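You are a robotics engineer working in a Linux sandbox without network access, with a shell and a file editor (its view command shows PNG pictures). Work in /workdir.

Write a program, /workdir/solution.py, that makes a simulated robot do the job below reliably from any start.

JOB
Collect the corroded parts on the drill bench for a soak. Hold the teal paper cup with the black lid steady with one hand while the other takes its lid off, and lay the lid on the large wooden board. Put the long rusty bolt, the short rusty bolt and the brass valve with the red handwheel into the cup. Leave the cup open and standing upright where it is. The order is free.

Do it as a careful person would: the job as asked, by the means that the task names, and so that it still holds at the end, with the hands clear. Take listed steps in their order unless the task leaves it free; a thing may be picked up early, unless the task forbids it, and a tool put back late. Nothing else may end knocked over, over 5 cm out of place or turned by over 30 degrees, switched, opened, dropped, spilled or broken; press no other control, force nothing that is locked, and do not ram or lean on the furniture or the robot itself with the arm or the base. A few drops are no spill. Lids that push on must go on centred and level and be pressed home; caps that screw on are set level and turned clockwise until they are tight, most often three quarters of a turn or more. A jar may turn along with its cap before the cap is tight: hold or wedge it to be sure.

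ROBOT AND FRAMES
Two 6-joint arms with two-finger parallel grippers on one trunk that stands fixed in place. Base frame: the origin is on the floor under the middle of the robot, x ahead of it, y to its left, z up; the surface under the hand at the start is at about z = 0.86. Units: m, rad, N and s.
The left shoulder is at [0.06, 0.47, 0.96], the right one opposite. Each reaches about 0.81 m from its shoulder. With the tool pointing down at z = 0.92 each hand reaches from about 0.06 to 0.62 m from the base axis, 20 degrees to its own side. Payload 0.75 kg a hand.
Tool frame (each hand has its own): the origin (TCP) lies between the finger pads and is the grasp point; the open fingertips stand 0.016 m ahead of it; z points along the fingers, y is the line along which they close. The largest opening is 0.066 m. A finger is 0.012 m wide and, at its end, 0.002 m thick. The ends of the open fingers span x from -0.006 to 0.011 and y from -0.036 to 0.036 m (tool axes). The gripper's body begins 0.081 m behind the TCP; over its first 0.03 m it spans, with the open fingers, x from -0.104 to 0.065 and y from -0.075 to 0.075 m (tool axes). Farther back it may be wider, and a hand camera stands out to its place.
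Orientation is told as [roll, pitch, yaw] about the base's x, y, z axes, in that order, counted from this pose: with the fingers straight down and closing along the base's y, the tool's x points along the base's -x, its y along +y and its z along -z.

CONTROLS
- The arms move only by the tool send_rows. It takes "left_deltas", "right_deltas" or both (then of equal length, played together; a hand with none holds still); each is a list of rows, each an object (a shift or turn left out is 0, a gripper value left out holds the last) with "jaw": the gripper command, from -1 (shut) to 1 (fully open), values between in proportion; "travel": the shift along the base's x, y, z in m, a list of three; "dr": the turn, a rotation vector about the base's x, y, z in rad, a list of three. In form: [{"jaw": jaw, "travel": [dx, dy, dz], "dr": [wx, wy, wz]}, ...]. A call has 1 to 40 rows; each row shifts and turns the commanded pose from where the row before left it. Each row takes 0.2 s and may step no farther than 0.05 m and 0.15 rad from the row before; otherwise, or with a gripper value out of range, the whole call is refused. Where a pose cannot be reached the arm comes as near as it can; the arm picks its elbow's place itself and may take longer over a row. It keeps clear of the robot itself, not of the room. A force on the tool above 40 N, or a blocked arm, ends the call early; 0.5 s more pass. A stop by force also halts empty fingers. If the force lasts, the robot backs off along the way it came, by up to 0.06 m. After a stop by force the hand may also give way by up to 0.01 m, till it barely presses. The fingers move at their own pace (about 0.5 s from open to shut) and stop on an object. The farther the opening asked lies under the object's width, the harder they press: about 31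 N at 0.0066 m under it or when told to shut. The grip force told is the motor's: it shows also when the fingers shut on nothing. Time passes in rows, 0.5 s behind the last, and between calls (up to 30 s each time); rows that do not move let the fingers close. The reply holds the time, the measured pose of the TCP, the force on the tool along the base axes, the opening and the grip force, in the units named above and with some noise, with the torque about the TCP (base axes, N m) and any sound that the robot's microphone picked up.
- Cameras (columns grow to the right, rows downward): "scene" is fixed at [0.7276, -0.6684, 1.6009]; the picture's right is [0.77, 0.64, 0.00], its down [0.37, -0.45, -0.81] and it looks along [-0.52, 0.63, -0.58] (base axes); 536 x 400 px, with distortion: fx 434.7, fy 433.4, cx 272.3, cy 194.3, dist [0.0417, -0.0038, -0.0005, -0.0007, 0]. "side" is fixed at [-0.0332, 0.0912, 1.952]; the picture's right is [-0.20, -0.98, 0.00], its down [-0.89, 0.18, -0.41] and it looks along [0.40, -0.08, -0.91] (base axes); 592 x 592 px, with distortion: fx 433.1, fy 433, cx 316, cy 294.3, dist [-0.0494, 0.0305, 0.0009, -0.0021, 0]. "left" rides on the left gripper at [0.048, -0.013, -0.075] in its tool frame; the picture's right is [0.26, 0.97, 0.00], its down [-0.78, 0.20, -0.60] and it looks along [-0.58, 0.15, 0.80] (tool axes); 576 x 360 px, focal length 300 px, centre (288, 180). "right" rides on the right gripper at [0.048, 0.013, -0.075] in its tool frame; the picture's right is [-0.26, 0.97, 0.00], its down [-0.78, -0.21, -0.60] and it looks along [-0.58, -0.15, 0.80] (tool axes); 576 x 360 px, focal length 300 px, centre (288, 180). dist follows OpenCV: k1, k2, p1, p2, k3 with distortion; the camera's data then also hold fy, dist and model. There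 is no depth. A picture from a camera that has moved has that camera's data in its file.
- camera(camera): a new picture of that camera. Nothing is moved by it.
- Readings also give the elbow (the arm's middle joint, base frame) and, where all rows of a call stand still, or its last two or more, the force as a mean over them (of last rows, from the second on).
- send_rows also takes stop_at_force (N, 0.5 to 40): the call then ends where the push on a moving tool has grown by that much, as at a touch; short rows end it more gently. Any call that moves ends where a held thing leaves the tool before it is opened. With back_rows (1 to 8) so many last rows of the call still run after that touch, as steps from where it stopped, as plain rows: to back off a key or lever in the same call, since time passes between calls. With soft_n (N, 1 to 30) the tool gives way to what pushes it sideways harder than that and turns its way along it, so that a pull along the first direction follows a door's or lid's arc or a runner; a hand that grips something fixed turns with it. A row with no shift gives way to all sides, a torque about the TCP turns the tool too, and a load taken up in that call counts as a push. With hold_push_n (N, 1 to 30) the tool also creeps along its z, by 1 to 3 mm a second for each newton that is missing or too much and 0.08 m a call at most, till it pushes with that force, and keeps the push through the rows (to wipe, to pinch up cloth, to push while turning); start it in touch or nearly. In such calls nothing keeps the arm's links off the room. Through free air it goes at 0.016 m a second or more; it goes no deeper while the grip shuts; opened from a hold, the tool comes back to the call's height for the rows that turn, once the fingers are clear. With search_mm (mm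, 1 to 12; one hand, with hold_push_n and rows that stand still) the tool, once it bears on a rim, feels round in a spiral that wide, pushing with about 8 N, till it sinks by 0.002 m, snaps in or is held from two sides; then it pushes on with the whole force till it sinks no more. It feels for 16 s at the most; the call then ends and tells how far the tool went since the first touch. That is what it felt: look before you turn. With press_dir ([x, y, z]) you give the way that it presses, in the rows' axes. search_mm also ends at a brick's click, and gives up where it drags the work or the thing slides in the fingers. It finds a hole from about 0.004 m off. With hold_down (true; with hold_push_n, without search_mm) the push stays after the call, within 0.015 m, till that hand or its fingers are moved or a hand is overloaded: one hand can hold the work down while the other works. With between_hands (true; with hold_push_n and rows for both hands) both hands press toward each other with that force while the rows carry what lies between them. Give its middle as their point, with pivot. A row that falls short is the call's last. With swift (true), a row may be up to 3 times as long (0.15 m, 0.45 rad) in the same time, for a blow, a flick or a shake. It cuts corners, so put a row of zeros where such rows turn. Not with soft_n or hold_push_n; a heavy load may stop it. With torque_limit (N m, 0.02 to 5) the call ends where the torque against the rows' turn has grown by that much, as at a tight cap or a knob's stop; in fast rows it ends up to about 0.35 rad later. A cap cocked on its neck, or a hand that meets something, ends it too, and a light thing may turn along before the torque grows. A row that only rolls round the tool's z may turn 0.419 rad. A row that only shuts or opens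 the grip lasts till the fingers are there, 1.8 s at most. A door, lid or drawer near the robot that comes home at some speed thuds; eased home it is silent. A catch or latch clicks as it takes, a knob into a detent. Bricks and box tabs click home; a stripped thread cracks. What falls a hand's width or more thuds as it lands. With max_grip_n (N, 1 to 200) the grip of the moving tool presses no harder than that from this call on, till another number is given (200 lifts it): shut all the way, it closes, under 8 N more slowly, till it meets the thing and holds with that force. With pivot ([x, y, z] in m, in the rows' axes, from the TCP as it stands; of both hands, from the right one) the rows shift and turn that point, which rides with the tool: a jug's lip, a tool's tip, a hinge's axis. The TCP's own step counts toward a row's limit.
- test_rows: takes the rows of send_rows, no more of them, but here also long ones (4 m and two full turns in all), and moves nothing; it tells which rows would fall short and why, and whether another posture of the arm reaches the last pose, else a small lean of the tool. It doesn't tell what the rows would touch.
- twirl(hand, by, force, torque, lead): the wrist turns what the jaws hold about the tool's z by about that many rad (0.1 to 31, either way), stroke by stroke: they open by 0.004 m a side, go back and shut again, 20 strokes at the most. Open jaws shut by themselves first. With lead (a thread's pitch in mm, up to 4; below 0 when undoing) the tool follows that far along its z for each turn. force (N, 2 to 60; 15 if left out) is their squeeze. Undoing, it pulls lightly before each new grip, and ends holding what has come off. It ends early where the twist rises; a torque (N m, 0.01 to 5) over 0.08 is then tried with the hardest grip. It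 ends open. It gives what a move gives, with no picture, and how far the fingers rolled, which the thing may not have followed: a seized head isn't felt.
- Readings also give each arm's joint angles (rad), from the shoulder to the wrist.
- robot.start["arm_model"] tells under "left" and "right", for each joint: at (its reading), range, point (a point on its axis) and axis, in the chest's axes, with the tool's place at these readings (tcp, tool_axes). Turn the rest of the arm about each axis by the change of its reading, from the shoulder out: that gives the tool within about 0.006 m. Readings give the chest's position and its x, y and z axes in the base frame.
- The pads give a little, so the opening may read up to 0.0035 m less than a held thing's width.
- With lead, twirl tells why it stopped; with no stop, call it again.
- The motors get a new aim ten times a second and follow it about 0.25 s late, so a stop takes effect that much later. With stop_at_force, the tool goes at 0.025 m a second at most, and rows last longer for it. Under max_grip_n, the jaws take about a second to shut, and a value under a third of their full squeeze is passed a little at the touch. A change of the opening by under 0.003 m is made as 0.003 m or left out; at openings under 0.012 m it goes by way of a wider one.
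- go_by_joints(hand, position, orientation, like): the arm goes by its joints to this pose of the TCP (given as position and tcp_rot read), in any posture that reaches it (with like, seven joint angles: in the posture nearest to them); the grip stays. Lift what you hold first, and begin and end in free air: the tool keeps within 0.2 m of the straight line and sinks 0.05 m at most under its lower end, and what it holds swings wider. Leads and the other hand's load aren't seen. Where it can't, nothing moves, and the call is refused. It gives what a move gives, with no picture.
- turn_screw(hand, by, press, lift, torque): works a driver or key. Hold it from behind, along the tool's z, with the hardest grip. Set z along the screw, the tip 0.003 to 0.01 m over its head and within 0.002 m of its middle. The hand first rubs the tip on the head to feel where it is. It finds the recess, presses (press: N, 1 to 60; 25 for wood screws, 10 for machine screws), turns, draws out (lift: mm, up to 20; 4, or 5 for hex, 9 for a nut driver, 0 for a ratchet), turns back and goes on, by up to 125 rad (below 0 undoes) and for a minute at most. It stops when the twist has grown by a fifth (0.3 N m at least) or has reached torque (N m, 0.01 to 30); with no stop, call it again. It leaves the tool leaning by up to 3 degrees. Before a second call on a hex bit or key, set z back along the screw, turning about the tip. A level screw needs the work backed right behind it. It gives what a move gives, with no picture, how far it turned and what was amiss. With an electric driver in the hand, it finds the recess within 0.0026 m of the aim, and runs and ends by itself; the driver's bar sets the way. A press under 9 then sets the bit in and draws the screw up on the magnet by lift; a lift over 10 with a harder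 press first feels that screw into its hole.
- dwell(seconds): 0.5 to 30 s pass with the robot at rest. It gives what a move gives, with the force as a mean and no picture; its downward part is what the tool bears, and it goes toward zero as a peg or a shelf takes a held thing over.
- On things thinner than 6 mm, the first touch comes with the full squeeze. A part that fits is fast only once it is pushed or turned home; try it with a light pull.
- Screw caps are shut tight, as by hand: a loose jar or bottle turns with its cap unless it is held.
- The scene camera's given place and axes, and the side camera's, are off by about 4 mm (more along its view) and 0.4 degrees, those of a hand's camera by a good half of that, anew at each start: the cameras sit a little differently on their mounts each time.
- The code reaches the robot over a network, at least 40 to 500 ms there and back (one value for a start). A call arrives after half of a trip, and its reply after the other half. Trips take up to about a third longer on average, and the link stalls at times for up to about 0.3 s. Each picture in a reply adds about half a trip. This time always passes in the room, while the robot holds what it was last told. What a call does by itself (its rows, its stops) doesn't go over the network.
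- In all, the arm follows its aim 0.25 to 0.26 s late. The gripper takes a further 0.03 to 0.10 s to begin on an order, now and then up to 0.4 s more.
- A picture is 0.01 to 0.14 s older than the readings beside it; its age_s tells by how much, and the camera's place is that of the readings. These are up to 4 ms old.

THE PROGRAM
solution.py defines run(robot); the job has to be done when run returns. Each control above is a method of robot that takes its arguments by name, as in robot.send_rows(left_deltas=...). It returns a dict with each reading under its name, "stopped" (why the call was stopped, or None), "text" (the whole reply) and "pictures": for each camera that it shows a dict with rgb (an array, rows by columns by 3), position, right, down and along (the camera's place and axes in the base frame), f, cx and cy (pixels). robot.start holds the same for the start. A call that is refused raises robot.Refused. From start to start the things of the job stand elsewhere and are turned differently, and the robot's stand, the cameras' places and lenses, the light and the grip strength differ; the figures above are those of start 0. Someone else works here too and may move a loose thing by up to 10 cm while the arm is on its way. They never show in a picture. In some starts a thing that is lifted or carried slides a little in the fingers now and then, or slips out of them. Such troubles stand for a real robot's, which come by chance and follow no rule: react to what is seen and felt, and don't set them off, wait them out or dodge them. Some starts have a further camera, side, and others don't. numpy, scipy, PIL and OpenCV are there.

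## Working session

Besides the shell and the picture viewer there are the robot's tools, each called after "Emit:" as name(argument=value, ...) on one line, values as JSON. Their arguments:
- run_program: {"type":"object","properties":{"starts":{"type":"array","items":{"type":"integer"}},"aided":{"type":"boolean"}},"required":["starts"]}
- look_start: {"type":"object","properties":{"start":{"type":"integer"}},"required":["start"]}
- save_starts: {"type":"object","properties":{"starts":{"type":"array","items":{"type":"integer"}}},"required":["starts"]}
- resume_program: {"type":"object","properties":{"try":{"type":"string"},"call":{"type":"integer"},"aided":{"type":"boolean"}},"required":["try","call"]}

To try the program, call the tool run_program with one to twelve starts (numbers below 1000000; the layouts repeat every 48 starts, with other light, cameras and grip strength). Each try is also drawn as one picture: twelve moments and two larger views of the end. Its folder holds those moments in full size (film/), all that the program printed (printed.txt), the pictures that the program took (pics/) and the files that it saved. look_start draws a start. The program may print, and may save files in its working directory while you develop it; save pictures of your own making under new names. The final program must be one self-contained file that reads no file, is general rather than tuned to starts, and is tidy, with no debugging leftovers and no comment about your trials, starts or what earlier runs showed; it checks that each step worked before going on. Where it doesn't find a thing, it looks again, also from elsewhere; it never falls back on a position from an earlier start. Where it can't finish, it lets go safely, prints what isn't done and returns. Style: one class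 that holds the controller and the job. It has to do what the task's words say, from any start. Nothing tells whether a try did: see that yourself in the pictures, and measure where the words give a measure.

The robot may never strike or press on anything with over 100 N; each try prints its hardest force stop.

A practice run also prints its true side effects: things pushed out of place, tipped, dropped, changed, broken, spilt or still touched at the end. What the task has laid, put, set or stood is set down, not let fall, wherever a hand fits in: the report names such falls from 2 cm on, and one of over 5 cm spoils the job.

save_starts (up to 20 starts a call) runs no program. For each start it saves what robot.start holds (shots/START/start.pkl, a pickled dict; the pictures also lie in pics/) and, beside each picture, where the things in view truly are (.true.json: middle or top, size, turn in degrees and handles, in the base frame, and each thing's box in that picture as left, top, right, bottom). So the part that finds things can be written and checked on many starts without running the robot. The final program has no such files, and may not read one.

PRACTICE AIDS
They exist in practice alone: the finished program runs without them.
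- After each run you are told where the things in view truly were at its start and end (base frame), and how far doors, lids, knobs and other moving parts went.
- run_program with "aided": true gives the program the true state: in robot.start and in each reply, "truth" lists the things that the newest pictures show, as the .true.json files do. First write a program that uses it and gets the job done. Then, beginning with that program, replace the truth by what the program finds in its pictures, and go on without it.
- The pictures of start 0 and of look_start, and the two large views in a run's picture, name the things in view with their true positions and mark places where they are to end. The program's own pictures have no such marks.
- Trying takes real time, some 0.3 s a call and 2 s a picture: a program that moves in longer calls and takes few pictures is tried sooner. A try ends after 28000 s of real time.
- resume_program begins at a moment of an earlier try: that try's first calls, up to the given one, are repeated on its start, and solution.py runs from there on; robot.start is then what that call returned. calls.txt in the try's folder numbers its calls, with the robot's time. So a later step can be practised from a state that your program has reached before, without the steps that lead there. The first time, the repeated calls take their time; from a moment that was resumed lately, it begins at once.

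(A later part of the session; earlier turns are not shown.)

View /workdir/view/c.png

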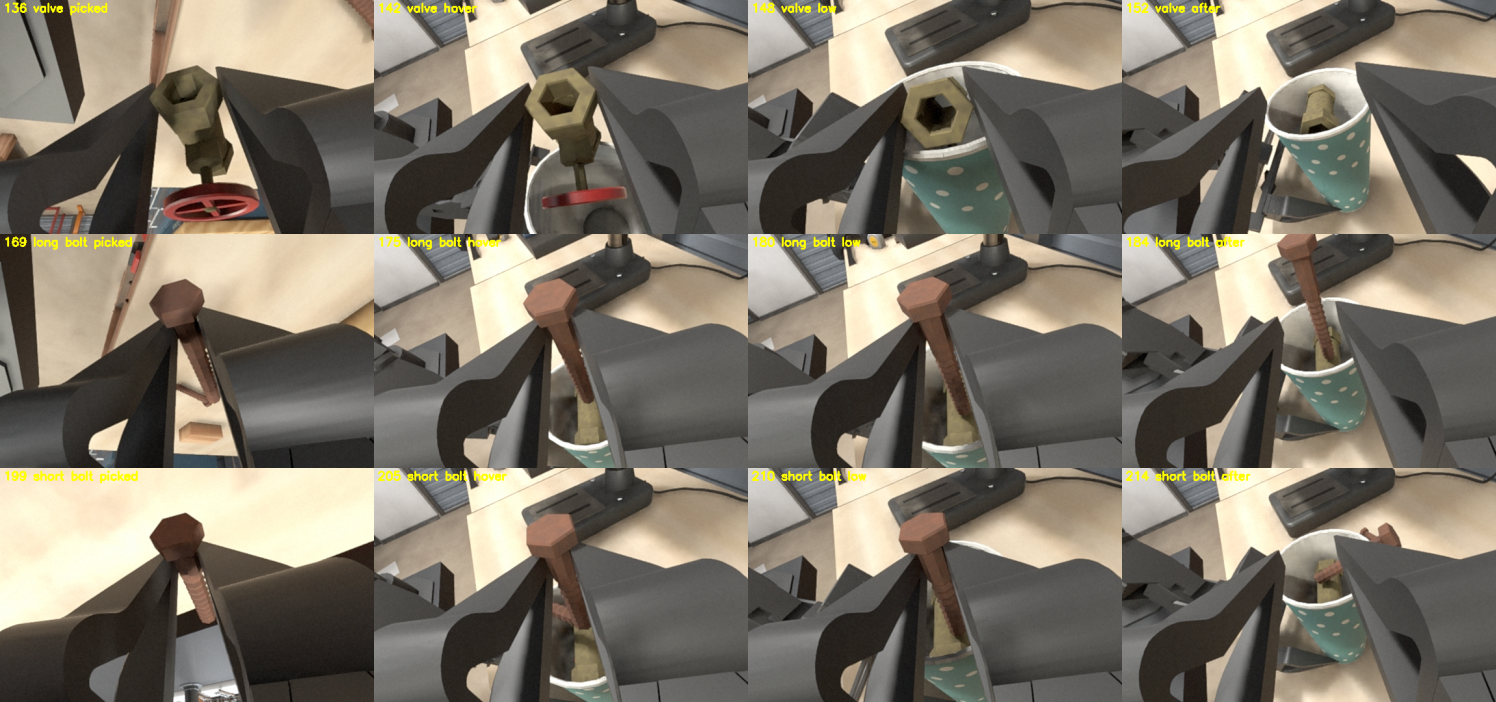

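```bash
cd /workdir && wc -l src/* && cat src/a_geometry.py src/b_vision.py
```

```text
  292 src/a_geometry.py
  229 src/b_vision.py
  178 src/c_things.py
  458 src/d_controller.py
  403 src/e_job.py
    4 src/z_run.py
 1564 total
"""Takes the lid off the paper cup, lays it on the board and puts the corroded parts into the cup.

The left hand holds the cup and the right hand does the rest. Both arms are first calibrated by
looking at the cup; from then on every pose is a true pose in the base frame (m, rad, N).
"""
import re
from functools import reduce
from itertools import chain, product
from operator import attrgetter
from types import SimpleNamespace

import cv2
import numpy as np
from scipy.ndimage import map_coordinates
from scipy.optimize import least_squares
from scipy.spatial import cKDTree
from scipy.spatial.transform import Rotation

# ---------------------------------------------------------------------------------- the robot

UP = np.array([0.0, 0.0, 1.0])
SIDE = {"left": 1, "right": -1}
OTHER = {"left": "right", "right": "left"}
SHOULDER = {hand: np.array([0.06, 0.47 * side, 0.96]) for hand, side in SIDE.items()}
UPPER_ARM, FOREARM, HAND = np.array([0.05955, 0.0, 0.3]), 0.3, 0.1998
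# The joints stay inside their ranges and the elbow bent: a stretched arm misreads the force on its tool.
JOINT_LOW = np.array([-2.95, -1.71, 0.58, -2.95, -1.73, -2.95])
JOINT_HIGH = np.array([2.95, 1.12, 2.9, 2.95, 2.1, 2.95])
JOINT_SWEEP = np.array([0.6, 0.6, 0.45, 0.15, 0.2, 0.12])    # m that the hand moves for a rad
REST = np.array([0.0, -0.7, 1.7, 0.0, 1.9, 0.0])
TOOL_DOWN = np.diag([-1.0, 1.0, -1.0])
WIDE, TIP = 0.066, 0.016                # the full opening; the fingertips' lead on the TCP

# The right hand's camera in the tool frame (columns: right, down, along); the left is its mirror.
CAMERA_PLACE = np.array([0.0476, 0.0127, -0.0747])
CAMERA_AXES = np.array([[-0.256, -0.7758, -0.5767], [0.9667, -0.2054, -0.1528], [0.0, -0.5966, 0.8025]])
# Four edges of the open fingers in that camera: both ends (column, row, tool y) and the outer side.
FINGER_EDGES = (((175.3, 143.0, -0.0385), (116.9, 174.3, -0.044), 1),
                ((196.9, 175.2, -0.0345), (179.8, 259.6, -0.0355), -1),
                ((405.5, 88.4, 0.0385), (490.5, 94.6, 0.044), -1),
                ((395.1, 135.8, 0.0345), (442.2, 224.3, 0.0355), 1))
# Sections of a finger (z, x from, x to, thickness) and the outline of the gripper's body.
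FINGER = ((TIP, -0.006, 0.006, 0.003), (-0.002, -0.009, 0.01, 0.007),
          (-0.02, -0.0125, 0.0145, 0.012), (-0.05, -0.02, 0.023, 0.022))
GRIPPER = np.array([(x, y, z) for z, xs, ys in (
    (-0.081, (-0.025, 0.03), (-0.072, -0.036, 0.0, 0.036, 0.072)),
    (-0.125, (-0.025, 0.03), (-0.072, 0.072)),
    (-0.078, (0.063,), (-0.02, 0.0, 0.02)),
    (-0.105, (-0.104, -0.06), (-0.022, 0.0, 0.022)),
    (-0.14, (-0.12, -0.06, 0.05), (-0.025, 0.025))) for x in xs for y in ys])

# The estimate: for each arm its joint offsets and its camera's shift and turn; then the cup.
ARM_STATE = {"left": slice(0, 12), "right": slice(12, 24)}
CUP_STATE = slice(24, 29)
ARM_DOUBT = [0.02, 0.008, 0.005, 0.06, 0.04, 0.06, 0.0015, 0.0015, 0.003, 0.004, 0.004, 0.004]

# --------------------------------------------------------------------------------- the things

TABLE = 0.86
BENCH_COLOUR = (212, 184, 151)
CELL = 0.004                            # the step of the bench's map
MAP = np.stack(np.broadcast_arrays(np.arange(0.2, 0.88, CELL)[:, None], np.arange(-0.7, 1.0, CELL), TABLE), -1)
# A cup's pose is the middle of the teal wall's foot and the lean of its axis: x, y, z, ax, ay.
CUP_FOOT, CUP_RADIUS, CUP_FLARE, CUP_WALL = TABLE + 0.0025, 0.0305, 0.0838, 0.155
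CUP_GRIP, CUP_SQUASH = 14, 0.11         # the force that the cup is held with, and how it flattens it
CUP_LEAD = 0.015                        # how far the held cup's axis lies ahead of the TCP
CUP_RIM, LID_RADIUS, LID_HEIGHT = 0.1595, 0.046, 0.018
LID_DIP, LID_LEAD = 0.21, 0.047         # the fingers' dip under the lid; its middle's lead on the TCP
# The printed dots: five rows of twelve, every second row staggered, with a wider gap at the seam.
DOT_ROWS, DOT_RADIUS, DOT_FLARE = np.array([0.0168, 0.0371, 0.1059, 0.1262, 0.1465]), 0.03145, 0.0864
DOT_ANGLES = 0.5066 * (np.arange(12) + np.arange(5)[:, None] % 2 / 2)
# Each part as balls about the middle of its axis; how far from that it is gripped; the opening to
# take it with; the openings at which it is held; the rolls about its axis at which it can rest.
PARTS = {
    "long bolt": SimpleNamespace(grip=0.032, aside=0.018, wide=0.034, held=(0.006, 0.024), rolls=[0], balls=np.array(
        [(x, 0, 0, 0.006) for x in np.linspace(-0.049, 0.043, 16)] + [(0.047, 0, 0.001, 0.0095)])),
    "short bolt": SimpleNamespace(grip=0.017, aside=-0.018, wide=0.034, held=(0.006, 0.024), rolls=[0], balls=np.array(
        [(x, 0, 0, 0.006) for x in np.linspace(-0.034, 0.028, 11)] + [(0.032, 0, 0.001, 0.0095)])),
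    "valve": SimpleNamespace(grip=0.026, aside=0.0, wide=0.052, held=(0.018, 0.046), rolls=[0, 1.44, np.pi], balls=np.array(
        [(x, 0, 0, r) for x, r in ((-0.022, 0.0155), (-0.008, 0.013), (0.008, 0.013), (0.022, 0.0155))]
        + [(0, 0, 0.017, 0.011)] + [(0.0175 * np.cos(a), 0.0175 * np.sin(a), 0.038, 0.003)
                                    for a in np.arange(16) * np.pi / 8]))}
BOARD_TOP, BOARD_SIZE = TABLE + 0.03, np.array([0.26, 0.15])
# The drill press as boxes about its spindle: base, table, vise, vise screw, chuck, head, feed lever.
DRILL = np.array([[-0.12, -0.095, TABLE, 0.2, 0.095, 0.897], [-0.085, -0.085, 1.025, 0.085, 0.085, 1.05],
                  [-0.08, -0.04, 1.0, 0.2, 0.04, 1.09], [-0.148, -0.032, 1.038, -0.08, 0.032, 1.102],
                  [-0.03, -0.03, 1.09, 0.2, 0.03, 1.3], [-0.08, -0.08, 1.27, 0.3, 0.08, 1.6],
                  [-0.092, -0.12, 1.19, 0.15, -0.08, 1.44]])
DRILL_PLACES = np.array(list(product(np.arange(0.52, 0.62, 0.01), np.arange(0.2, 0.9, 0.01), [0])))
CLUTTER = np.array([[0.2, -1, TABLE, 1, 1, TABLE + 0.06]])   # the layer in which loose things may lie
SEARCH_SPOTS = [(x, y) for x in (0.34, 0.5, 0.65) for y in (-0.1, -0.3, 0.1, -0.48, 0.28)]
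# The wall, the robot's mast and the bases of its arms.
ROOM = np.array([[0.86, -2, 0, 2, 2, 3], [-1, -0.12, 0, 0.0, 0.12, 3],
                 [-0.04, 0.37, 0, 0.14, 0.57, 1.0], [-0.04, -0.57, 0, 0.14, -0.37, 1.0]])


# ------------------------------------------------------------------------------------ geometry

def norm(vector):
    return np.linalg.norm(vector, axis=-1)


def unit(vector):
    return vector / (norm(vector)[..., None] + 1e-12)


def turn(rotation_vector):
    return cv2.Rodrigues(np.array(rotation_vector, float))[0]


def turn_between(first, second):
    return Rotation.from_matrix(second @ first.T).as_rotvec()


def about_z(angle):
    c, s = np.cos(angle), np.sin(angle)
    return np.array([[c, -s, 0], [s, c, 0], [0, 0, 1]])


def about_y(angle):
    c, s = np.cos(angle), np.sin(angle)
    return np.array([[c, 0, s], [0, 1, 0], [-s, 0, c]])


def level(heading):
    """The level unit vector(s) of a heading."""
    return np.stack([np.cos(heading), np.sin(heading), np.zeros_like(heading)], -1)


def heading_of(vector):
    return np.arctan2(vector[1], vector[0])


def tool_axes(heading, dip, roll=0.0):
    """Fingers along the heading, dipping; at roll 0 they close level and the camera is below."""
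    return about_z(heading) @ about_y(dip + np.pi / 2) @ about_z(roll)


def slope(function, at, step=1e-5):
    """The Jacobian of a function, by differences."""
    value = function(at)
    return np.stack([(function(at + step * e) - value) / step for e in np.eye(len(at))], -1)


def forward(hand, q):
    """The TCP, the tool's axes and the elbow at the joint angles q."""
    base = about_z(q[0])
    elbow = SHOULDER[hand] + base @ about_y(q[1]) @ UPPER_ARM
    forearm = base @ about_y(q[1] + q[2])
    axes = forearm @ about_z(q[3]) @ about_y(q[4]) @ about_z(q[5])
    return elbow + FOREARM * forearm[:, 2] + HAND * axes[:, 2], axes, elbow


def inverse(hand, place, axes):
    """The joint angles of a pose, for each of the wrist's two postures that is within range."""
    wrist = place - HAND * axes[:, 2] - SHOULDER[hand]
    upper, crook = norm(UPPER_ARM), np.arctan2(UPPER_ARM[0], UPPER_ARM[2])
    cosine = (wrist @ wrist - upper ** 2 - FOREARM ** 2) / (2 * upper * FOREARM)
    if abs(cosine) > 1:
        return []
    bend = np.arccos(cosine)
    lean = (np.arctan2(norm(wrist[:2]), wrist[2]) - crook
            - np.arctan2(FOREARM * np.sin(bend), upper + FOREARM * cosine))
    arm = [heading_of(wrist), lean, bend + crook]
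    m = (about_z(arm[0]) @ about_y(arm[1] + arm[2])).T @ axes
    both = [np.array(arm + [np.arctan2(s * m[1, 2], s * m[0, 2]), s * np.arccos(np.clip(m[2, 2], -1, 1)),
                            np.arctan2(s * m[2, 1], -s * m[2, 0])]) for s in (1, -1)]
    return [q for q in both if np.all((q > JOINT_LOW) & (q < JOINT_HIGH))]


def straight(hand, q, place, axes, step=0.02):
    """The joint path along a straight line from q to a pose, or None if the arm can't follow it."""
    start, start_axes, _ = forward(hand, q)
    twist = turn_between(start_axes, axes)
    count = int(max(norm(place - start) / step, norm(twist) / (5 * step))) + 1
    path = []
    for share in np.arange(1, count + 1) / count:
        near = [p for p in inverse(hand, start + share * (place - start), turn(share * twist) @ start_axes)
                if np.abs(p - q).max() < 0.4 and abs(p[4]) > 0.12]
        if not near:
            return None
        q = near[0]
        path.append(q)
    return path


def joint_signs(hand):
    return np.array([-SIDE[hand], 1, 1, -SIDE[hand], 1, -SIDE[hand]])


def joint_play(hand, q):
    """By how much each motor's aim must lead the joint to move it down, and to move it up."""
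    place, axes, _ = forward(hand, q)
    reach = norm((place - HAND * axes[:, 2] - SHOULDER[hand])[:2])
    return (np.array([-0.002, -0.095 * reach, -0.011, -0.003, -0.002, -0.003]),
            np.array([0.002, -0.012 * reach, 0.002, 0.003, 0.002, 0.003]))


def finger_points(opening, side):
    return np.array([(x, side * (opening / 2 + y), z) for z, *xs, thick in FINGER for x in xs for y in (0, thick)])


def camera_mount(hand):
    mirror = np.diag([1, -SIDE[hand], 1])
    return mirror @ CAMERA_PLACE, mirror @ CAMERA_AXES @ np.diag([-SIDE[hand], 1, 1])


def camera_pose(hand, read_q, errors):
    """Where a hand's camera truly is, given the joint readings and that arm's estimated errors."""
    place, axes, _ = forward(hand, read_q + errors[:6])
    seat, seat_axes = camera_mount(hand)
    return place + axes @ (seat + seat_axes @ errors[6:9]), axes @ seat_axes @ turn(errors[9:])


def arm_balls(hand, q, opening, load=None):
    """The arm as balls (x, y, z, radius), with those of a load that are given in the tool frame."""
    place, axes, elbow = forward(hand, q)
    tool = np.vstack([finger_points(opening, 1), finger_points(opening, -1), GRIPPER])
    tool = np.c_[tool, np.zeros(len(tool))]
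    if load is not None:
        tool = np.vstack([tool, load])
    wrist = place - HAND * axes[:, 2]
    links = np.vstack([np.linspace(elbow, wrist, 7), np.linspace(SHOULDER[hand], elbow, 5)[2:-1],
                       wrist + np.outer([0.045, 0.09], axes[:, 2])])
    return np.vstack([np.c_[place + tool[:, :3] @ axes.T, tool[:, 3]], np.c_[links, np.full(len(links), 0.04)]])


def gap_to_boxes(balls, boxes):
    """The least gap between balls and upright boxes (low corner, high corner)."""
    if not len(boxes):
        return np.inf
    out = np.maximum(boxes[:, :3] - balls[:, None, :3], balls[:, None, :3] - boxes[:, 3:])
    return ((norm(np.maximum(out, 0)) + np.minimum(out.max(-1), 0)).min(1) - balls[:, 3]).min()


def gap_to_balls(balls, others):
    if not len(others):
        return np.inf
    return (norm(balls[:, None, :3] - others[:, :3]) - balls[:, None, 3] - others[:, 3]).min()


def cup_axes(cup):
    axis = unit(np.array([cup[3], cup[4], 1.0]))
    first = unit(np.cross([0, 1, 0], axis))
    return np.c_[first, np.cross(axis, first), axis]


def cup_frame(cup, squash):
    """The cup's axes as a grip flattens them; the squash is its direction, as long as its share."""
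    return (np.eye(3) - np.outer(squash, unit(squash))) @ cup_axes(cup)


def on_cup(cup, angle, height, radius=None, squash=0 * UP):
    """Points of the cup's wall, or at another radius about its axis."""
    radius = CUP_RADIUS + CUP_FLARE * height if radius is None else radius
    local = np.stack(np.broadcast_arrays(radius * np.cos(angle), radius * np.sin(angle), height), -1)
    return cup[:3] + local @ cup_frame(cup, squash).T


def gap_to_cup(balls, cup, height):
    local = (balls[:, :3] - cup[:3]) @ cup_axes(cup)
    aside = norm(local[:, :2]) - np.minimum(CUP_RADIUS + 0.1 * local[:, 2], LID_RADIUS)
    above = local[:, 2] - height
    inside = np.minimum(np.maximum(aside, above), 0)
    return (np.hypot(np.maximum(aside, 0), np.maximum(above, 0)) + inside - balls[:, 3]).min()


def cup_balls(cup):
    heights = np.linspace(0.03, CUP_RIM - 0.01, 5)
    return np.c_[on_cup(cup, 0, heights, 0), CUP_RADIUS + 0.004 + CUP_FLARE * heights]


def lid_balls(middle, axes):
    """The lid as a ring of balls in the plane of the first two axes."""
    return np.c_[middle + 0.035 * level(np.arange(10) * np.pi / 5) @ axes.T, np.full(10, 0.013)]


def part_pose(part):
    """The origin and axes of a part that rests on its support, rolled about its length."""
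    balls, axes = PARTS[part.name].balls, about_z(part.heading) @ turn([part.roll, 0, 0])
    return np.r_[part.place, part.support - (balls[:, :3] @ axes[2] - balls[:, 3]).min()], axes


def part_balls(part):
    (origin, axes), balls = part_pose(part), PARTS[part.name].balls
    return np.c_[origin + balls[:, :3] @ axes.T, balls[:, 3]]


def in_tool(balls, place, axes):
    return np.c_[(balls[:, :3] - place) @ axes, balls[:, 3]]


# ------------------------------------------------------------------------------------ pictures

def make_view(picture):
    left, _, right = np.linalg.svd(np.array([picture["right"], picture["down"], picture["along"]], float).T)
    rgb = np.asarray(picture["rgb"], np.float32)
    lens = [[picture["f"], 0, picture["cx"] - 0.5], [0, picture.get("fy", picture["f"]), picture["cy"] - 0.5], [0, 0, 1]]
    return SimpleNamespace(rgb=rgb, place=np.array(picture["position"], float), axes=left @ right,
                           lens=np.array(lens, float), dist=np.array(picture.get("dist", np.zeros(5)), float),
                           hidden=np.zeros(rgb.shape[:2], np.uint8), hand=None, read_q=None, squash=0 * UP)


def project(view, points):
    local = (points - view.place) @ view.axes
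    x, y = np.moveaxis(local[..., :2] / np.maximum(local[..., 2:], 1e-3), -1, 0)
    k1, k2, p1, p2, k3 = view.dist
    r = np.minimum(x * x + y * y, 2.0)
    gain = 1 + r * (k1 + r * (k2 + r * k3))
    bent = np.stack([x * gain + 2 * p1 * x * y + p2 * (r + 2 * x * x),
                     y * gain + 2 * p2 * x * y + p1 * (r + 2 * y * y)], -1)
    return np.clip(bent * np.diag(view.lens)[:2] + view.lens[:2, 2], -5000, 5000)


def rays(view, pixels):
    flat = cv2.undistortPoints(np.array(pixels, float).reshape(-1, 1, 2), view.lens, view.dist)[:, 0]
    return unit(np.c_[flat, np.ones(len(flat))] @ view.axes.T)


def at_height(view, pixels, height):
    """Where the rays of these pixels meet a level plane."""
    along = rays(view, pixels)
    return view.place + along * (height - view.place[2]) / along[:, 2:]


def sample(image, pixels, outside=0.0):
    return map_coordinates(image, [pixels[..., 1], pixels[..., 0]], order=1, cval=outside, output=np.float32)


def paint_hull(mask, pixels):
    cv2.fillConvexPoly(mask, cv2.convexHull(np.round(pixels).astype(np.int32).reshape(-1, 2)), 1)
    return mask


def paint_arm(view, balls):
    """Marks what an arm hides in a view."""
    balls = balls[(balls[:, :3] - view.place) @ view.axes[:, 2] > 0.03]
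    sizes = (balls[:, 3] + 0.018) * view.lens[0, 0] / ((balls[:, :3] - view.place) @ view.axes[:, 2])
    for middle, size in zip(project(view, balls[:, :3]), sizes):
        cv2.circle(view.hidden, (int(middle[0]), int(middle[1])), int(size), 1, -1)


def grown(mask, pixels):
    return cv2.dilate(mask.astype(np.uint8), np.ones((2 * pixels + 1,) * 2, np.uint8)) > 0


def finger_edge_shifts(view):
    """How far each end of the four finger edges lies from its nominal place (px; nan if unclear)."""
    brightness = view.rgb.max(2)[:, ::-SIDE[view.hand]] + 25
    along, across = np.linspace(0, 1, 30), np.arange(-22, 22.1, 0.25)
    shifts = np.full((len(FINGER_EDGES), 2), np.nan)
    for i, (first, last, side) in enumerate(FINGER_EDGES):
        line = np.linspace(first[:2], last[:2], len(along))
        outward = side * unit(line[-1] - line[0]) @ [[0, 1], [-1, 0]]
        profile = sample(brightness, line[:, None] + across[:, None] * outward, 255)
        rise = profile[:, 8:] / profile[:, :-8]
        clear = rise.max(1) > 1.65
        if clear.sum() < 20:
            continue
        near = np.abs(np.arange(len(across) - 1) - rise.argmax(1)[:, None] - 4) < 12
        weight = np.maximum(np.diff(profile), 0) ** 2 * near + 1e-9
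        found = weight @ (across[:-1] + 0.125) / weight.sum(1)
        fit = np.polyfit(along[clear], found[clear], 1)
        if np.std((found - np.polyval(fit, along))[clear]) < 0.4:
            shifts[i] = np.polyval(fit, [0, 1])
    return shifts.ravel()


def finger_edge_slopes(hand, focal=300.0):
    """How those shifts follow the camera's shift and turn on its mount."""
    rows = []
    for first, last, side in FINGER_EDGES:
        outward = side * unit(np.subtract(last, first)[:2]) @ [[0, 1], [-1, 0]]
        for column, row, y in (first, last):
            ray = np.array([(column - 287.5) / focal, (row - 179.5) / focal, 1])
            depth = (y - CAMERA_PLACE[1]) / (CAMERA_AXES @ ray)[1]
            mirror = [-SIDE[hand], 1, 1]
            by_shift = -focal / depth * np.append(outward, -outward @ ray[:2]) * mirror
            rows.append(np.r_[by_shift, np.cross(ray * depth * mirror, by_shift)])
    return np.array(rows)


def bench_colours(view):
    """The colours of the well lit parts of the bench top in a view."""
    pixels = project(view, MAP[27:150:3, 25:350:3].reshape(-1, 3))
    colours = np.stack([sample(channel, pixels) for channel in cv2.split(view.rgb)], -1)
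    colours = colours[(sample(view.hidden, pixels, 1) < 0.5) & (colours[:, 0] > 1.02 * colours[:, 2] + 5)]
    return colours[colours[:, 1] > 0.65 * np.percentile(colours[:, 1], 85)] if len(colours) else colours


def balance(view, bench):
    """Adds masks of colours to a view; they go by log ratios to the bench's colour."""
    red, light, blue = cv2.split(np.log(cv2.GaussianBlur(view.rgb, (0, 0), 0.7) / np.float32(bench) + 0.02))
    red, blue = red - light, blue - light
    warmth, hue = red - blue, red + blue
    view.light, view.red, view.blue = light, red, blue
    view.teal = (red < -0.24) & (blue < -0.5 * red + 0.03) & (blue > -0.2)
    view.bench = (warmth < 0.15) & (light > -0.7) & ((warmth > -0.17) | (light > -0.1)) & ~view.teal
    view.wood = (warmth > 0.17) & (hue < 0.2) & ~view.teal
    view.grey = (warmth < 0.05) & ~view.bench & ~view.teal
    view.rust = (warmth > 0.12) & (light < -0.45) & (hue > 0.03) & (red < 0.5)
    view.brass = (warmth > 0.1) & (light < -0.35) & (hue < 0.03) & ~view.teal
    view.wheel = (red > 0.45) & (hue > 0.4)


def cup_guesses(view):
    """Upright cups that would explain the teal patches on the bench, the largest first."""
    _, _, stats, middles = cv2.connectedComponentsWithStats(view.teal.astype(np.uint8))
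    guesses = []
    for i in 1 + np.argsort(-stats[1:, 4]):
        x, y, z = at_height(view, middles[i], CUP_FOOT + 0.07)[0]
        area = stats[i, 4] * (norm([x, y, z] - view.place) / view.lens[0, 0]) ** 2
        if 0.15 < x < 0.8 and abs(y) < 0.7 and 0.0006 < area < 0.03 and stats[i, 4] > 60:
            guesses.append(np.array([x, y, CUP_FOOT, 0, 0]))
    return guesses[:3]


def cup_outline(view, cup, count=40):
    """The teal wall's outline in a view: its pixels and their outward normals."""
    eye = np.linalg.solve(cup_frame(cup, view.squash), view.place - cup[:3])
    facing = heading_of(eye)
    half = np.arccos(min((CUP_RADIUS + CUP_FLARE * eye[2]) / norm(eye[:2]), 0.999))
    share, ones = (np.arange(count) + 0.5) / count, np.ones(count)
    angle = facing + half * np.r_[-ones, 0.9 * (2 * share - 1), ones, 0.85 * (1 - 2 * share)]
    height = CUP_WALL * np.r_[0.94 * share[::-1], 0 * ones, 0.94 * share, ones]
    pixels = project(view, on_cup(cup, angle, height, squash=view.squash))
    along = np.gradient(pixels.reshape(4, count, 2), axis=1).reshape(-1, 2)
    return pixels, unit(along) @ [[0, 1], [-1, 0]]


def teal_border(view, near):
    """The border of the teal patches in a region, as far as nothing in front of them cuts it."""
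    _, labels = cv2.connectedComponents(view.teal.astype(np.uint8))
    counts = np.bincount(labels[near & view.teal], minlength=2)
    if counts.max() < 40:
        return np.zeros((0, 2))
    patch = np.isin(labels, np.flatnonzero(counts > 0.08 * counts.max())).astype(np.uint8)
    border = np.vstack(cv2.findContours(patch, cv2.RETR_EXTERNAL, cv2.CHAIN_APPROX_NONE)[0])[:, 0]
    unsure = np.pad(view.hidden[3:-3, 3:-3], 3, constant_values=1) > 0
    dented = ~grown(paint_hull(np.zeros_like(patch), border) == 0, 2)
    green, mask = view.rgb[..., 1], patch.astype(np.float32)
    outer = cv2.blur(green * (1 - mask), (5, 5)) / (cv2.blur(1 - mask, (5, 5)) + 1e-6)
    inner = cv2.blur(green * mask, (7, 7)) / (cv2.blur(mask, (7, 7)) + 1e-6)
    border = border[~(unsure | dented & (outer > 0.85 * inner))[border[:, 1], border[:, 0]]]
    return border[::1 + len(border) // 300].astype(float)


def fit_cup_outline(view, guess, doubt):
    """The cup whose outline fits the teal border, and the share of the border that it explains."""
    near = grown(paint_hull(np.zeros_like(view.hidden), cup_outline(view, guess)[0]), 15)
    border = teal_border(view, near)
    if len(border) < 30:
        return None, 0.0
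    cup, stiffness = guess, np.diag(1 / np.square(doubt))
    for scale in np.geomspace(30, 0.8, 18):
        pixels, normals = cup_outline(view, cup)
        nearest = cKDTree(pixels).query(border)[1]
        miss = ((border - pixels[nearest]) * normals[nearest]).sum(1)
        jacobian = slope(lambda c: (cup_outline(view, c)[0] * normals).sum(1), cup)[nearest]
        weighted = jacobian.T * 0.1 / (scale + miss ** 2 / scale) ** 2
        cup = cup + np.linalg.solve(weighted @ jacobian + stiffness, weighted @ miss - stiffness @ (cup - guess))
    return cup, np.mean(np.abs(miss) < 1.5)


def white_dots(view):
    """The middles of the whole, elliptic white dots on teal ground."""
    teal = view.teal
    count, labels, stats, _ = cv2.connectedComponentsWithStats((~teal).astype(np.uint8), connectivity=4)
    dots = []
    for i in range(1, count):
        x, y, width, height, area = stats[i]
        if not 12 <= area <= 1500 or min(x, y, teal.shape[1] - x - width, teal.shape[0] - y - height) < 4:
            continue
        window = np.s_[y - 3:y + height + 3, x - 3:x + width + 3]
        blob, red = labels[window] == i, view.rgb[window][..., 0]
        dark, bright = np.median(red[grown(blob, 3) & teal[window]]), np.percentile(red[blob], 80)
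        if bright < 1.3 * dark + 5:
            continue
        m = cv2.moments(np.clip(2 * (red - dark) / (bright - dark) - 0.5, 0, 1) * grown(blob, 1))
        if m["m00"] > 5 and m["m00"] ** 2 > 0.9 * 4 * np.pi * np.sqrt(max(m["mu20"] * m["mu02"] - m["mu11"] ** 2, 0)):
            dots.append((x - 3 + m["m10"] / m["m00"], y - 3 + m["m01"] / m["m00"]))
    return np.array(dots).reshape(-1, 2)


def fit_cup_dots(view, cup):
    """The cup's pose and its covariance from the printed dots, starting from a near pose."""
    dots = white_dots(view)
    if len(dots) < 6:
        return None
    flattened = 1.0
    for _ in range(3):
        to_cup = np.linalg.inv(cup_frame(cup, flattened * view.squash)).T
        eye, along = (view.place - cup[:3]) @ to_cup, rays(view, dots) @ to_cup
        radius = DOT_RADIUS + DOT_FLARE * eye[2]
        a = norm(along[:, :2]) ** 2 - (DOT_FLARE * along[:, 2]) ** 2
        b = along[:, :2] @ eye[:2] - DOT_FLARE * along[:, 2] * radius
        c = eye[:2] @ eye[:2] - radius ** 2
        hits = eye + along * ((-b - np.sqrt(np.maximum(b * b - a * c, 0))) / a)[:, None]
        row = np.abs(hits[:, 2:] - DOT_ROWS).argmin(1)
        sure = np.abs(hits[:, 2] - DOT_ROWS[row]) < 0.005
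        phases = np.arange(0, 2 * np.pi, 0.02)
        match = np.exp(200 * (np.cos(heading_of(hits.T)[:, None] - DOT_ANGLES[row] - phases[:, None, None]) - 1))
        best = (match.max(2) @ sure).argmax()
        sure &= match[best].max(1) > 0.5
        if sure.sum() < 6:
            return None
        phase, angle, height = phases[best], DOT_ANGLES[row, match[best].argmax(1)][sure], DOT_ROWS[row[sure]]

        def misses(x, start=cup):
            points = on_cup(x[:5], angle + x[5], height, DOT_RADIUS + DOT_FLARE * height, x[6] * view.squash)
            return np.r_[(project(view, points) - dots[sure]).ravel(), (x[:5] - start) * [10, 10, 10, 3, 3], x[6] - 1]

        fit = least_squares(misses, np.r_[cup, phase, flattened], x_scale=[1e-3] * 3 + [1e-2] * 3 + [0.1],
                            loss="cauchy", f_scale=0.4)
        cup, flattened = fit.x[:5], fit.x[6]
    if np.sum(norm(fit.fun[:-6].reshape(-1, 2)) < 0.8) < max(6, 0.7 * sure.sum()):
        return None
    view.flattened = flattened
    return cup, 0.09 * np.linalg.inv(fit.jac.T @ fit.jac + 1e-6 * np.eye(7))[:5, :5]
```

```bash
cd /workdir && cat src/c_things.py
```

```text
def on_map(view, mask, height):
    """A view's mask as it falls on the bench's map at a height; hidden cells are left out."""
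    pixels = project(view, MAP + (height - TABLE) * UP).astype(np.float32)
    steep = view.place[2] - height > 0.4 * norm(MAP[..., :2] - view.place[:2])
    return steep & (cv2.remap((mask & (view.hidden == 0)).astype(np.uint8), pixels, None, cv2.INTER_NEAREST) > 0)


def closed(mask, gap):
    """A mask on the map with its gaps up to this width filled."""
    return cv2.morphologyEx(mask.astype(np.uint8), cv2.MORPH_CLOSE, np.ones((int(gap / CELL) | 1,) * 2)) > 0


def opened(mask, width):
    """A mask on the map without what is narrower than this."""
    return ~closed(~mask, width)


def wood_evidence(view):
    """For each cell of the map: 1 if the view shows a piece of wood on it, -1 if bare bench, else 0."""
    wood = np.all([closed(on_map(view, view.wood, z), 0.02) for z in (TABLE + 0.003, BOARD_TOP)], axis=0)
    pale = view.bench & (view.red - view.blue < 0.1)
    bare = on_map(view, pale, TABLE) | on_map(view, pale, BOARD_TOP)
    return np.where(wood & (MAP[..., 0] > 0.33), 1.0, -1.0 * bare)


def fit_board(votes):
    """How far each cell of the map lies inside the board that fits the votes best; None if none does."""
    def inside(offsets, angle):
        return (BOARD_SIZE / 2 - np.abs(offsets @ about_z(angle)[:2, :2])).min(-1)

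    votes, fits = np.sign(votes), []
    for angle in np.arange(18) * np.pi / 18:
        depth = inside(CELL * np.moveaxis(np.mgrid[-45:46, -45:46], 0, -1), angle)
        within, around = (cv2.filter2D(votes, -1, kernel / kernel.sum(), borderType=cv2.BORDER_CONSTANT)
                          for kernel in (depth > 0, (depth <= 0) & (depth > -0.02)))
        best = np.unravel_index((within - 0.5 * around).argmax(), votes.shape)
        fits.append((within[best] - 0.5 * around[best], within[best], MAP[best][:2], angle))
    _, share, middle, angle = max(fits, key=lambda fit: fit[0])
    return inside(MAP[..., :2] - middle, angle) if share > 0.45 else None


def distances(mask):
    """How far each cell of the map lies inside a mask (m)."""
    return CELL * cv2.distanceTransform(np.pad(mask, 1, "edge").astype(np.uint8), cv2.DIST_L2, 5)[1:-1, 1:-1]


def map_value(field, points):
    cells = np.clip(np.round((points[..., :2] - MAP[0, 0, :2]) / CELL).astype(int), 0, np.array(field.shape) - 1)
    return field[cells[..., 0], cells[..., 1]]


def drill_evidence(view):
    """How much more dark than bright bench the drill's outline would cover at each of its places (m2)."""
    votes = ((1.0 * view.grey - (view.bench & (view.light > -0.3))) * (view.hidden == 0))[::4, ::4]
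    ground = at_height(view, 4 * np.argwhere(np.ones_like(votes))[:, ::-1], TABLE)
    on_bench = ((ground - view.place) @ view.axes[:, 2] > 0) & np.all(np.abs(ground[:, :2] - [0.57, 0.5]) < [0.24, 0.6], 1)
    votes *= on_bench.reshape(votes.shape)
    corners = np.array([list(product(*box.reshape(2, 3).T)) for box in DRILL[:3]])
    covered = [votes[reduce(paint_hull, boxes, np.zeros(votes.shape, np.uint8)) > 0].sum()
               for boxes in project(view, DRILL_PLACES[:, None, None] + corners) / 4]
    return covered * (4 * norm(DRILL_PLACES + TABLE * UP - view.place) / view.lens[0, 0]) ** 2


def cover(view, balls, pixels):
    """How much of each pixel the balls cover."""
    radii = balls[:, 3] * view.lens[0, 0] / np.maximum((balls[:, :3] - view.place) @ view.axes[:, 2], 0.02)
    offsets = pixels[:, None] - project(view, balls[:, :3])
    return np.clip(radii + 0.5 - np.sqrt(np.einsum("ijk,ijk->ij", offsets, offsets)), 0, 1)


def fit_part(view, guesses):
    """Moves the best of the guessed parts till its outline covers the most of its colours.

    Shares of that outline's area: found is on those colours, missed on bare ground, beside left out.
    """
    name, middle = guesses[0].name, np.r_[guesses[0].place, guesses[0].support + 0.015]
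    scale = view.lens[0, 0] / max((middle - view.place) @ view.axes[:, 2], 0.05)
    steps = np.arange(-0.13 * scale, 0.13 * scale, max(1, round(0.0018 * scale)))
    pixels = np.round(project(view, middle) + np.stack(np.meshgrid(steps, steps), -1).reshape(-1, 2))
    reach = np.vstack([part_balls(guess) for guess in guesses]) + [0, 0, 0, 0.018]
    pixels = pixels[cover(view, reach[::1 + len(reach) // 60], pixels).max(1) > 0]
    free = view.hidden == 0
    colours = (view.brass, view.wheel) if name == "valve" else (view.rust,)
    match = np.stack([sample(colour & free, pixels) for colour in colours], -1)
    ground = sample((view.bench | view.wood) & free, pixels) * (1 - match.max(1))
    wheel = PARTS[name].balls[:, 2] > 0.03

    def rated(part, way=0.0, angle=0.0):
        part = SimpleNamespace(**{**vars(part), "place": part.place + way, "heading": part.heading + angle})
        covered = cover(view, part_balls(part), pixels)
        rim = covered[:, wheel].max(1, initial=0)
        body = covered[:, ~wheel].max(1) * (1 - rim)
        sums = (body @ match.max(1) + rim @ match[:, -1], body @ ground + rim @ (ground + match[:, 0]),
                (1 - body - rim) @ match.max(1))
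        part.found, part.missed, part.beside = np.array(sums) / ((body + rim).sum() + 1e-6)
        part.score = sums[0] - sums[1]
        return part

    def refined(part):
        for step in (0.006, 0.003, 0.0015, 0.0007):
            for _ in range(6):
                along = step * level(part.heading)[:2]
                moves = ((along, 0), (along[::-1] * [-1, 1], 0), (0 * along, step / 0.03))
                best = max((rated(part, sign * way, sign * angle) for way, angle in moves for sign in (1, -1)), key=score)
                if best.score <= part.score:
                    break
                part = best
        return part

    score = attrgetter("score")
    part = max(map(refined, sorted(map(rated, guesses), key=score)[-3:]), key=score)
    ring = cover(view, part_balls(part) + [0, 0, 0, 0.01], pixels).max(1) - cover(view, part_balls(part), pixels).max(1)
    part.clear = ring @ ground / (ring.sum() + 1e-6)
    if name != "valve":
        ends = cover(view, part_balls(part)[[0, -1]] + np.outer([-0.015, 0.018], [*level(part.heading), 0]), pixels)
        part.clear = min(part.clear, 0.2 + (ground @ ends / (ends.sum(0) + 1e-6)).min())
    part.whole = min(part.found, part.clear) > (0.5 if name == "valve" else 0.7) and part.beside < 0.5
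    part.near = view.hand is not None
    return part


def patches(view, mask, least, most):
    """The pixels of each patch of a mask that lies on the bench and is of about this area (m2)."""
    count, labels = cv2.connectedComponents(grown(mask & (view.hidden == 0), 1).astype(np.uint8))
    for i in np.flatnonzero(np.bincount(labels[mask], minlength=count) > 8):
        pixels = np.argwhere((labels == i) & mask)[:, ::-1]
        middle = at_height(view, pixels.mean(0), TABLE + 0.02)[0]
        area = len(pixels) * ((middle - view.place) @ view.axes[:, 2] / view.lens[0, 0]) ** 2
        steep = view.place[2] - TABLE > 0.45 * norm(middle - view.place) and (middle - view.place) @ view.axes[:, 2] > 0
        if i and steep and least < area < most and 0.22 < middle[0] < 0.8 and abs(middle[1]) < 0.68:
            yield pixels


def find_parts(view, names, wood):
    """The best fit of each of these parts that a view shows as a whole, on the bench or on the wood."""
    def guess(name, place, heading, roll=0.0):
        return SimpleNamespace(name=name, place=place[:2], heading=heading, roll=roll, support=support)

    def support_of(pixels):
        return BOARD_TOP if map_value(wood, at_height(view, pixels.mean(0), BOARD_TOP + 0.01)[0]) > 0.01 else TABLE

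    fits = []
    for pixels in patches(view, view.rust & ~grown(view.wheel, 2), 0.0003, 0.003) if set(names) - {"valve"} else ():
        support = support_of(pixels)
        points = at_height(view, pixels, support + 0.008)
        along = np.linalg.svd(points - points.mean(0), full_matrices=False)[2][0]
        first, last = np.percentile((points - points.mean(0)) @ along, [1, 99])
        name, half = ("long bolt", 0.054) if last - first > 0.092 else ("short bolt", 0.039)
        if name in names and 0.05 < last - first < 0.14:
            fits.append(fit_part(view, [guess(name, points.mean(0) + along * (end - sign * half), heading_of(along) + flip)
                                        for end, sign in ((first, -1), (last, 1)) for flip in (0, np.pi)]))
    for pixels in patches(view, view.wheel, 0.00005, 0.002) if "valve" in names else ():
        support, guesses = support_of(pixels), []
        for heading, roll in product(np.arange(12) * np.pi / 6, PARTS["valve"].rolls):
            origin, axes = part_pose(guess("valve", np.zeros(2), heading, roll))
            hub = origin + 0.038 * axes[:, 2]
            guesses.append(guess("valve", at_height(view, pixels.mean(0), hub[2])[0] - hub, heading, roll))
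        fits.append(fit_part(view, guesses))
    return {fit.name: fit for fit in sorted(fits, key=lambda fit: fit.found - fit.missed - fit.beside) if fit.whole}


def find_traces(view, names, wood):
    """Places on the bench that show the colours of these parts."""
    masks = [view.wheel] * ("valve" in names) + [view.rust & ~grown(view.wheel, 4)] * bool(set(names) - {"valve"})
    places = [at_height(view, pixels.mean(0), TABLE + 0.02)[0, :2]
              for mask in masks for pixels in patches(view, mask, 0.00015, 0.003)]
    return [place for place in places if 0.25 < place[0] < 0.7 and abs(place[1] + 0.1) < 0.5 and map_value(wood, place) < -0.02]


def find_lid(view, height):
    """The middle of the lid if a view shows it lying at this height, else None."""
    dark = on_map(view, view.grey, height + 0.012)
    other = on_map(view, view.bench | view.wood, height + 0.012)
    radius = CELL * norm(np.moveaxis(np.mgrid[-18:19, -18:19], 0, -1))
    disc, ring = radius < LID_RADIUS - 0.004, (radius > LID_RADIUS + 0.012) & (radius < LID_RADIUS + 0.025)
    inside, outside = (cv2.filter2D(1.0 * dark - other, -1, kernel / kernel.sum()) for kernel in (disc, ring))
    best = np.unravel_index((inside - outside).argmax(), inside.shape)
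    return np.r_[MAP[best][:2], height] if inside[best] > 0.6 and outside[best] < -0.6 else None
```

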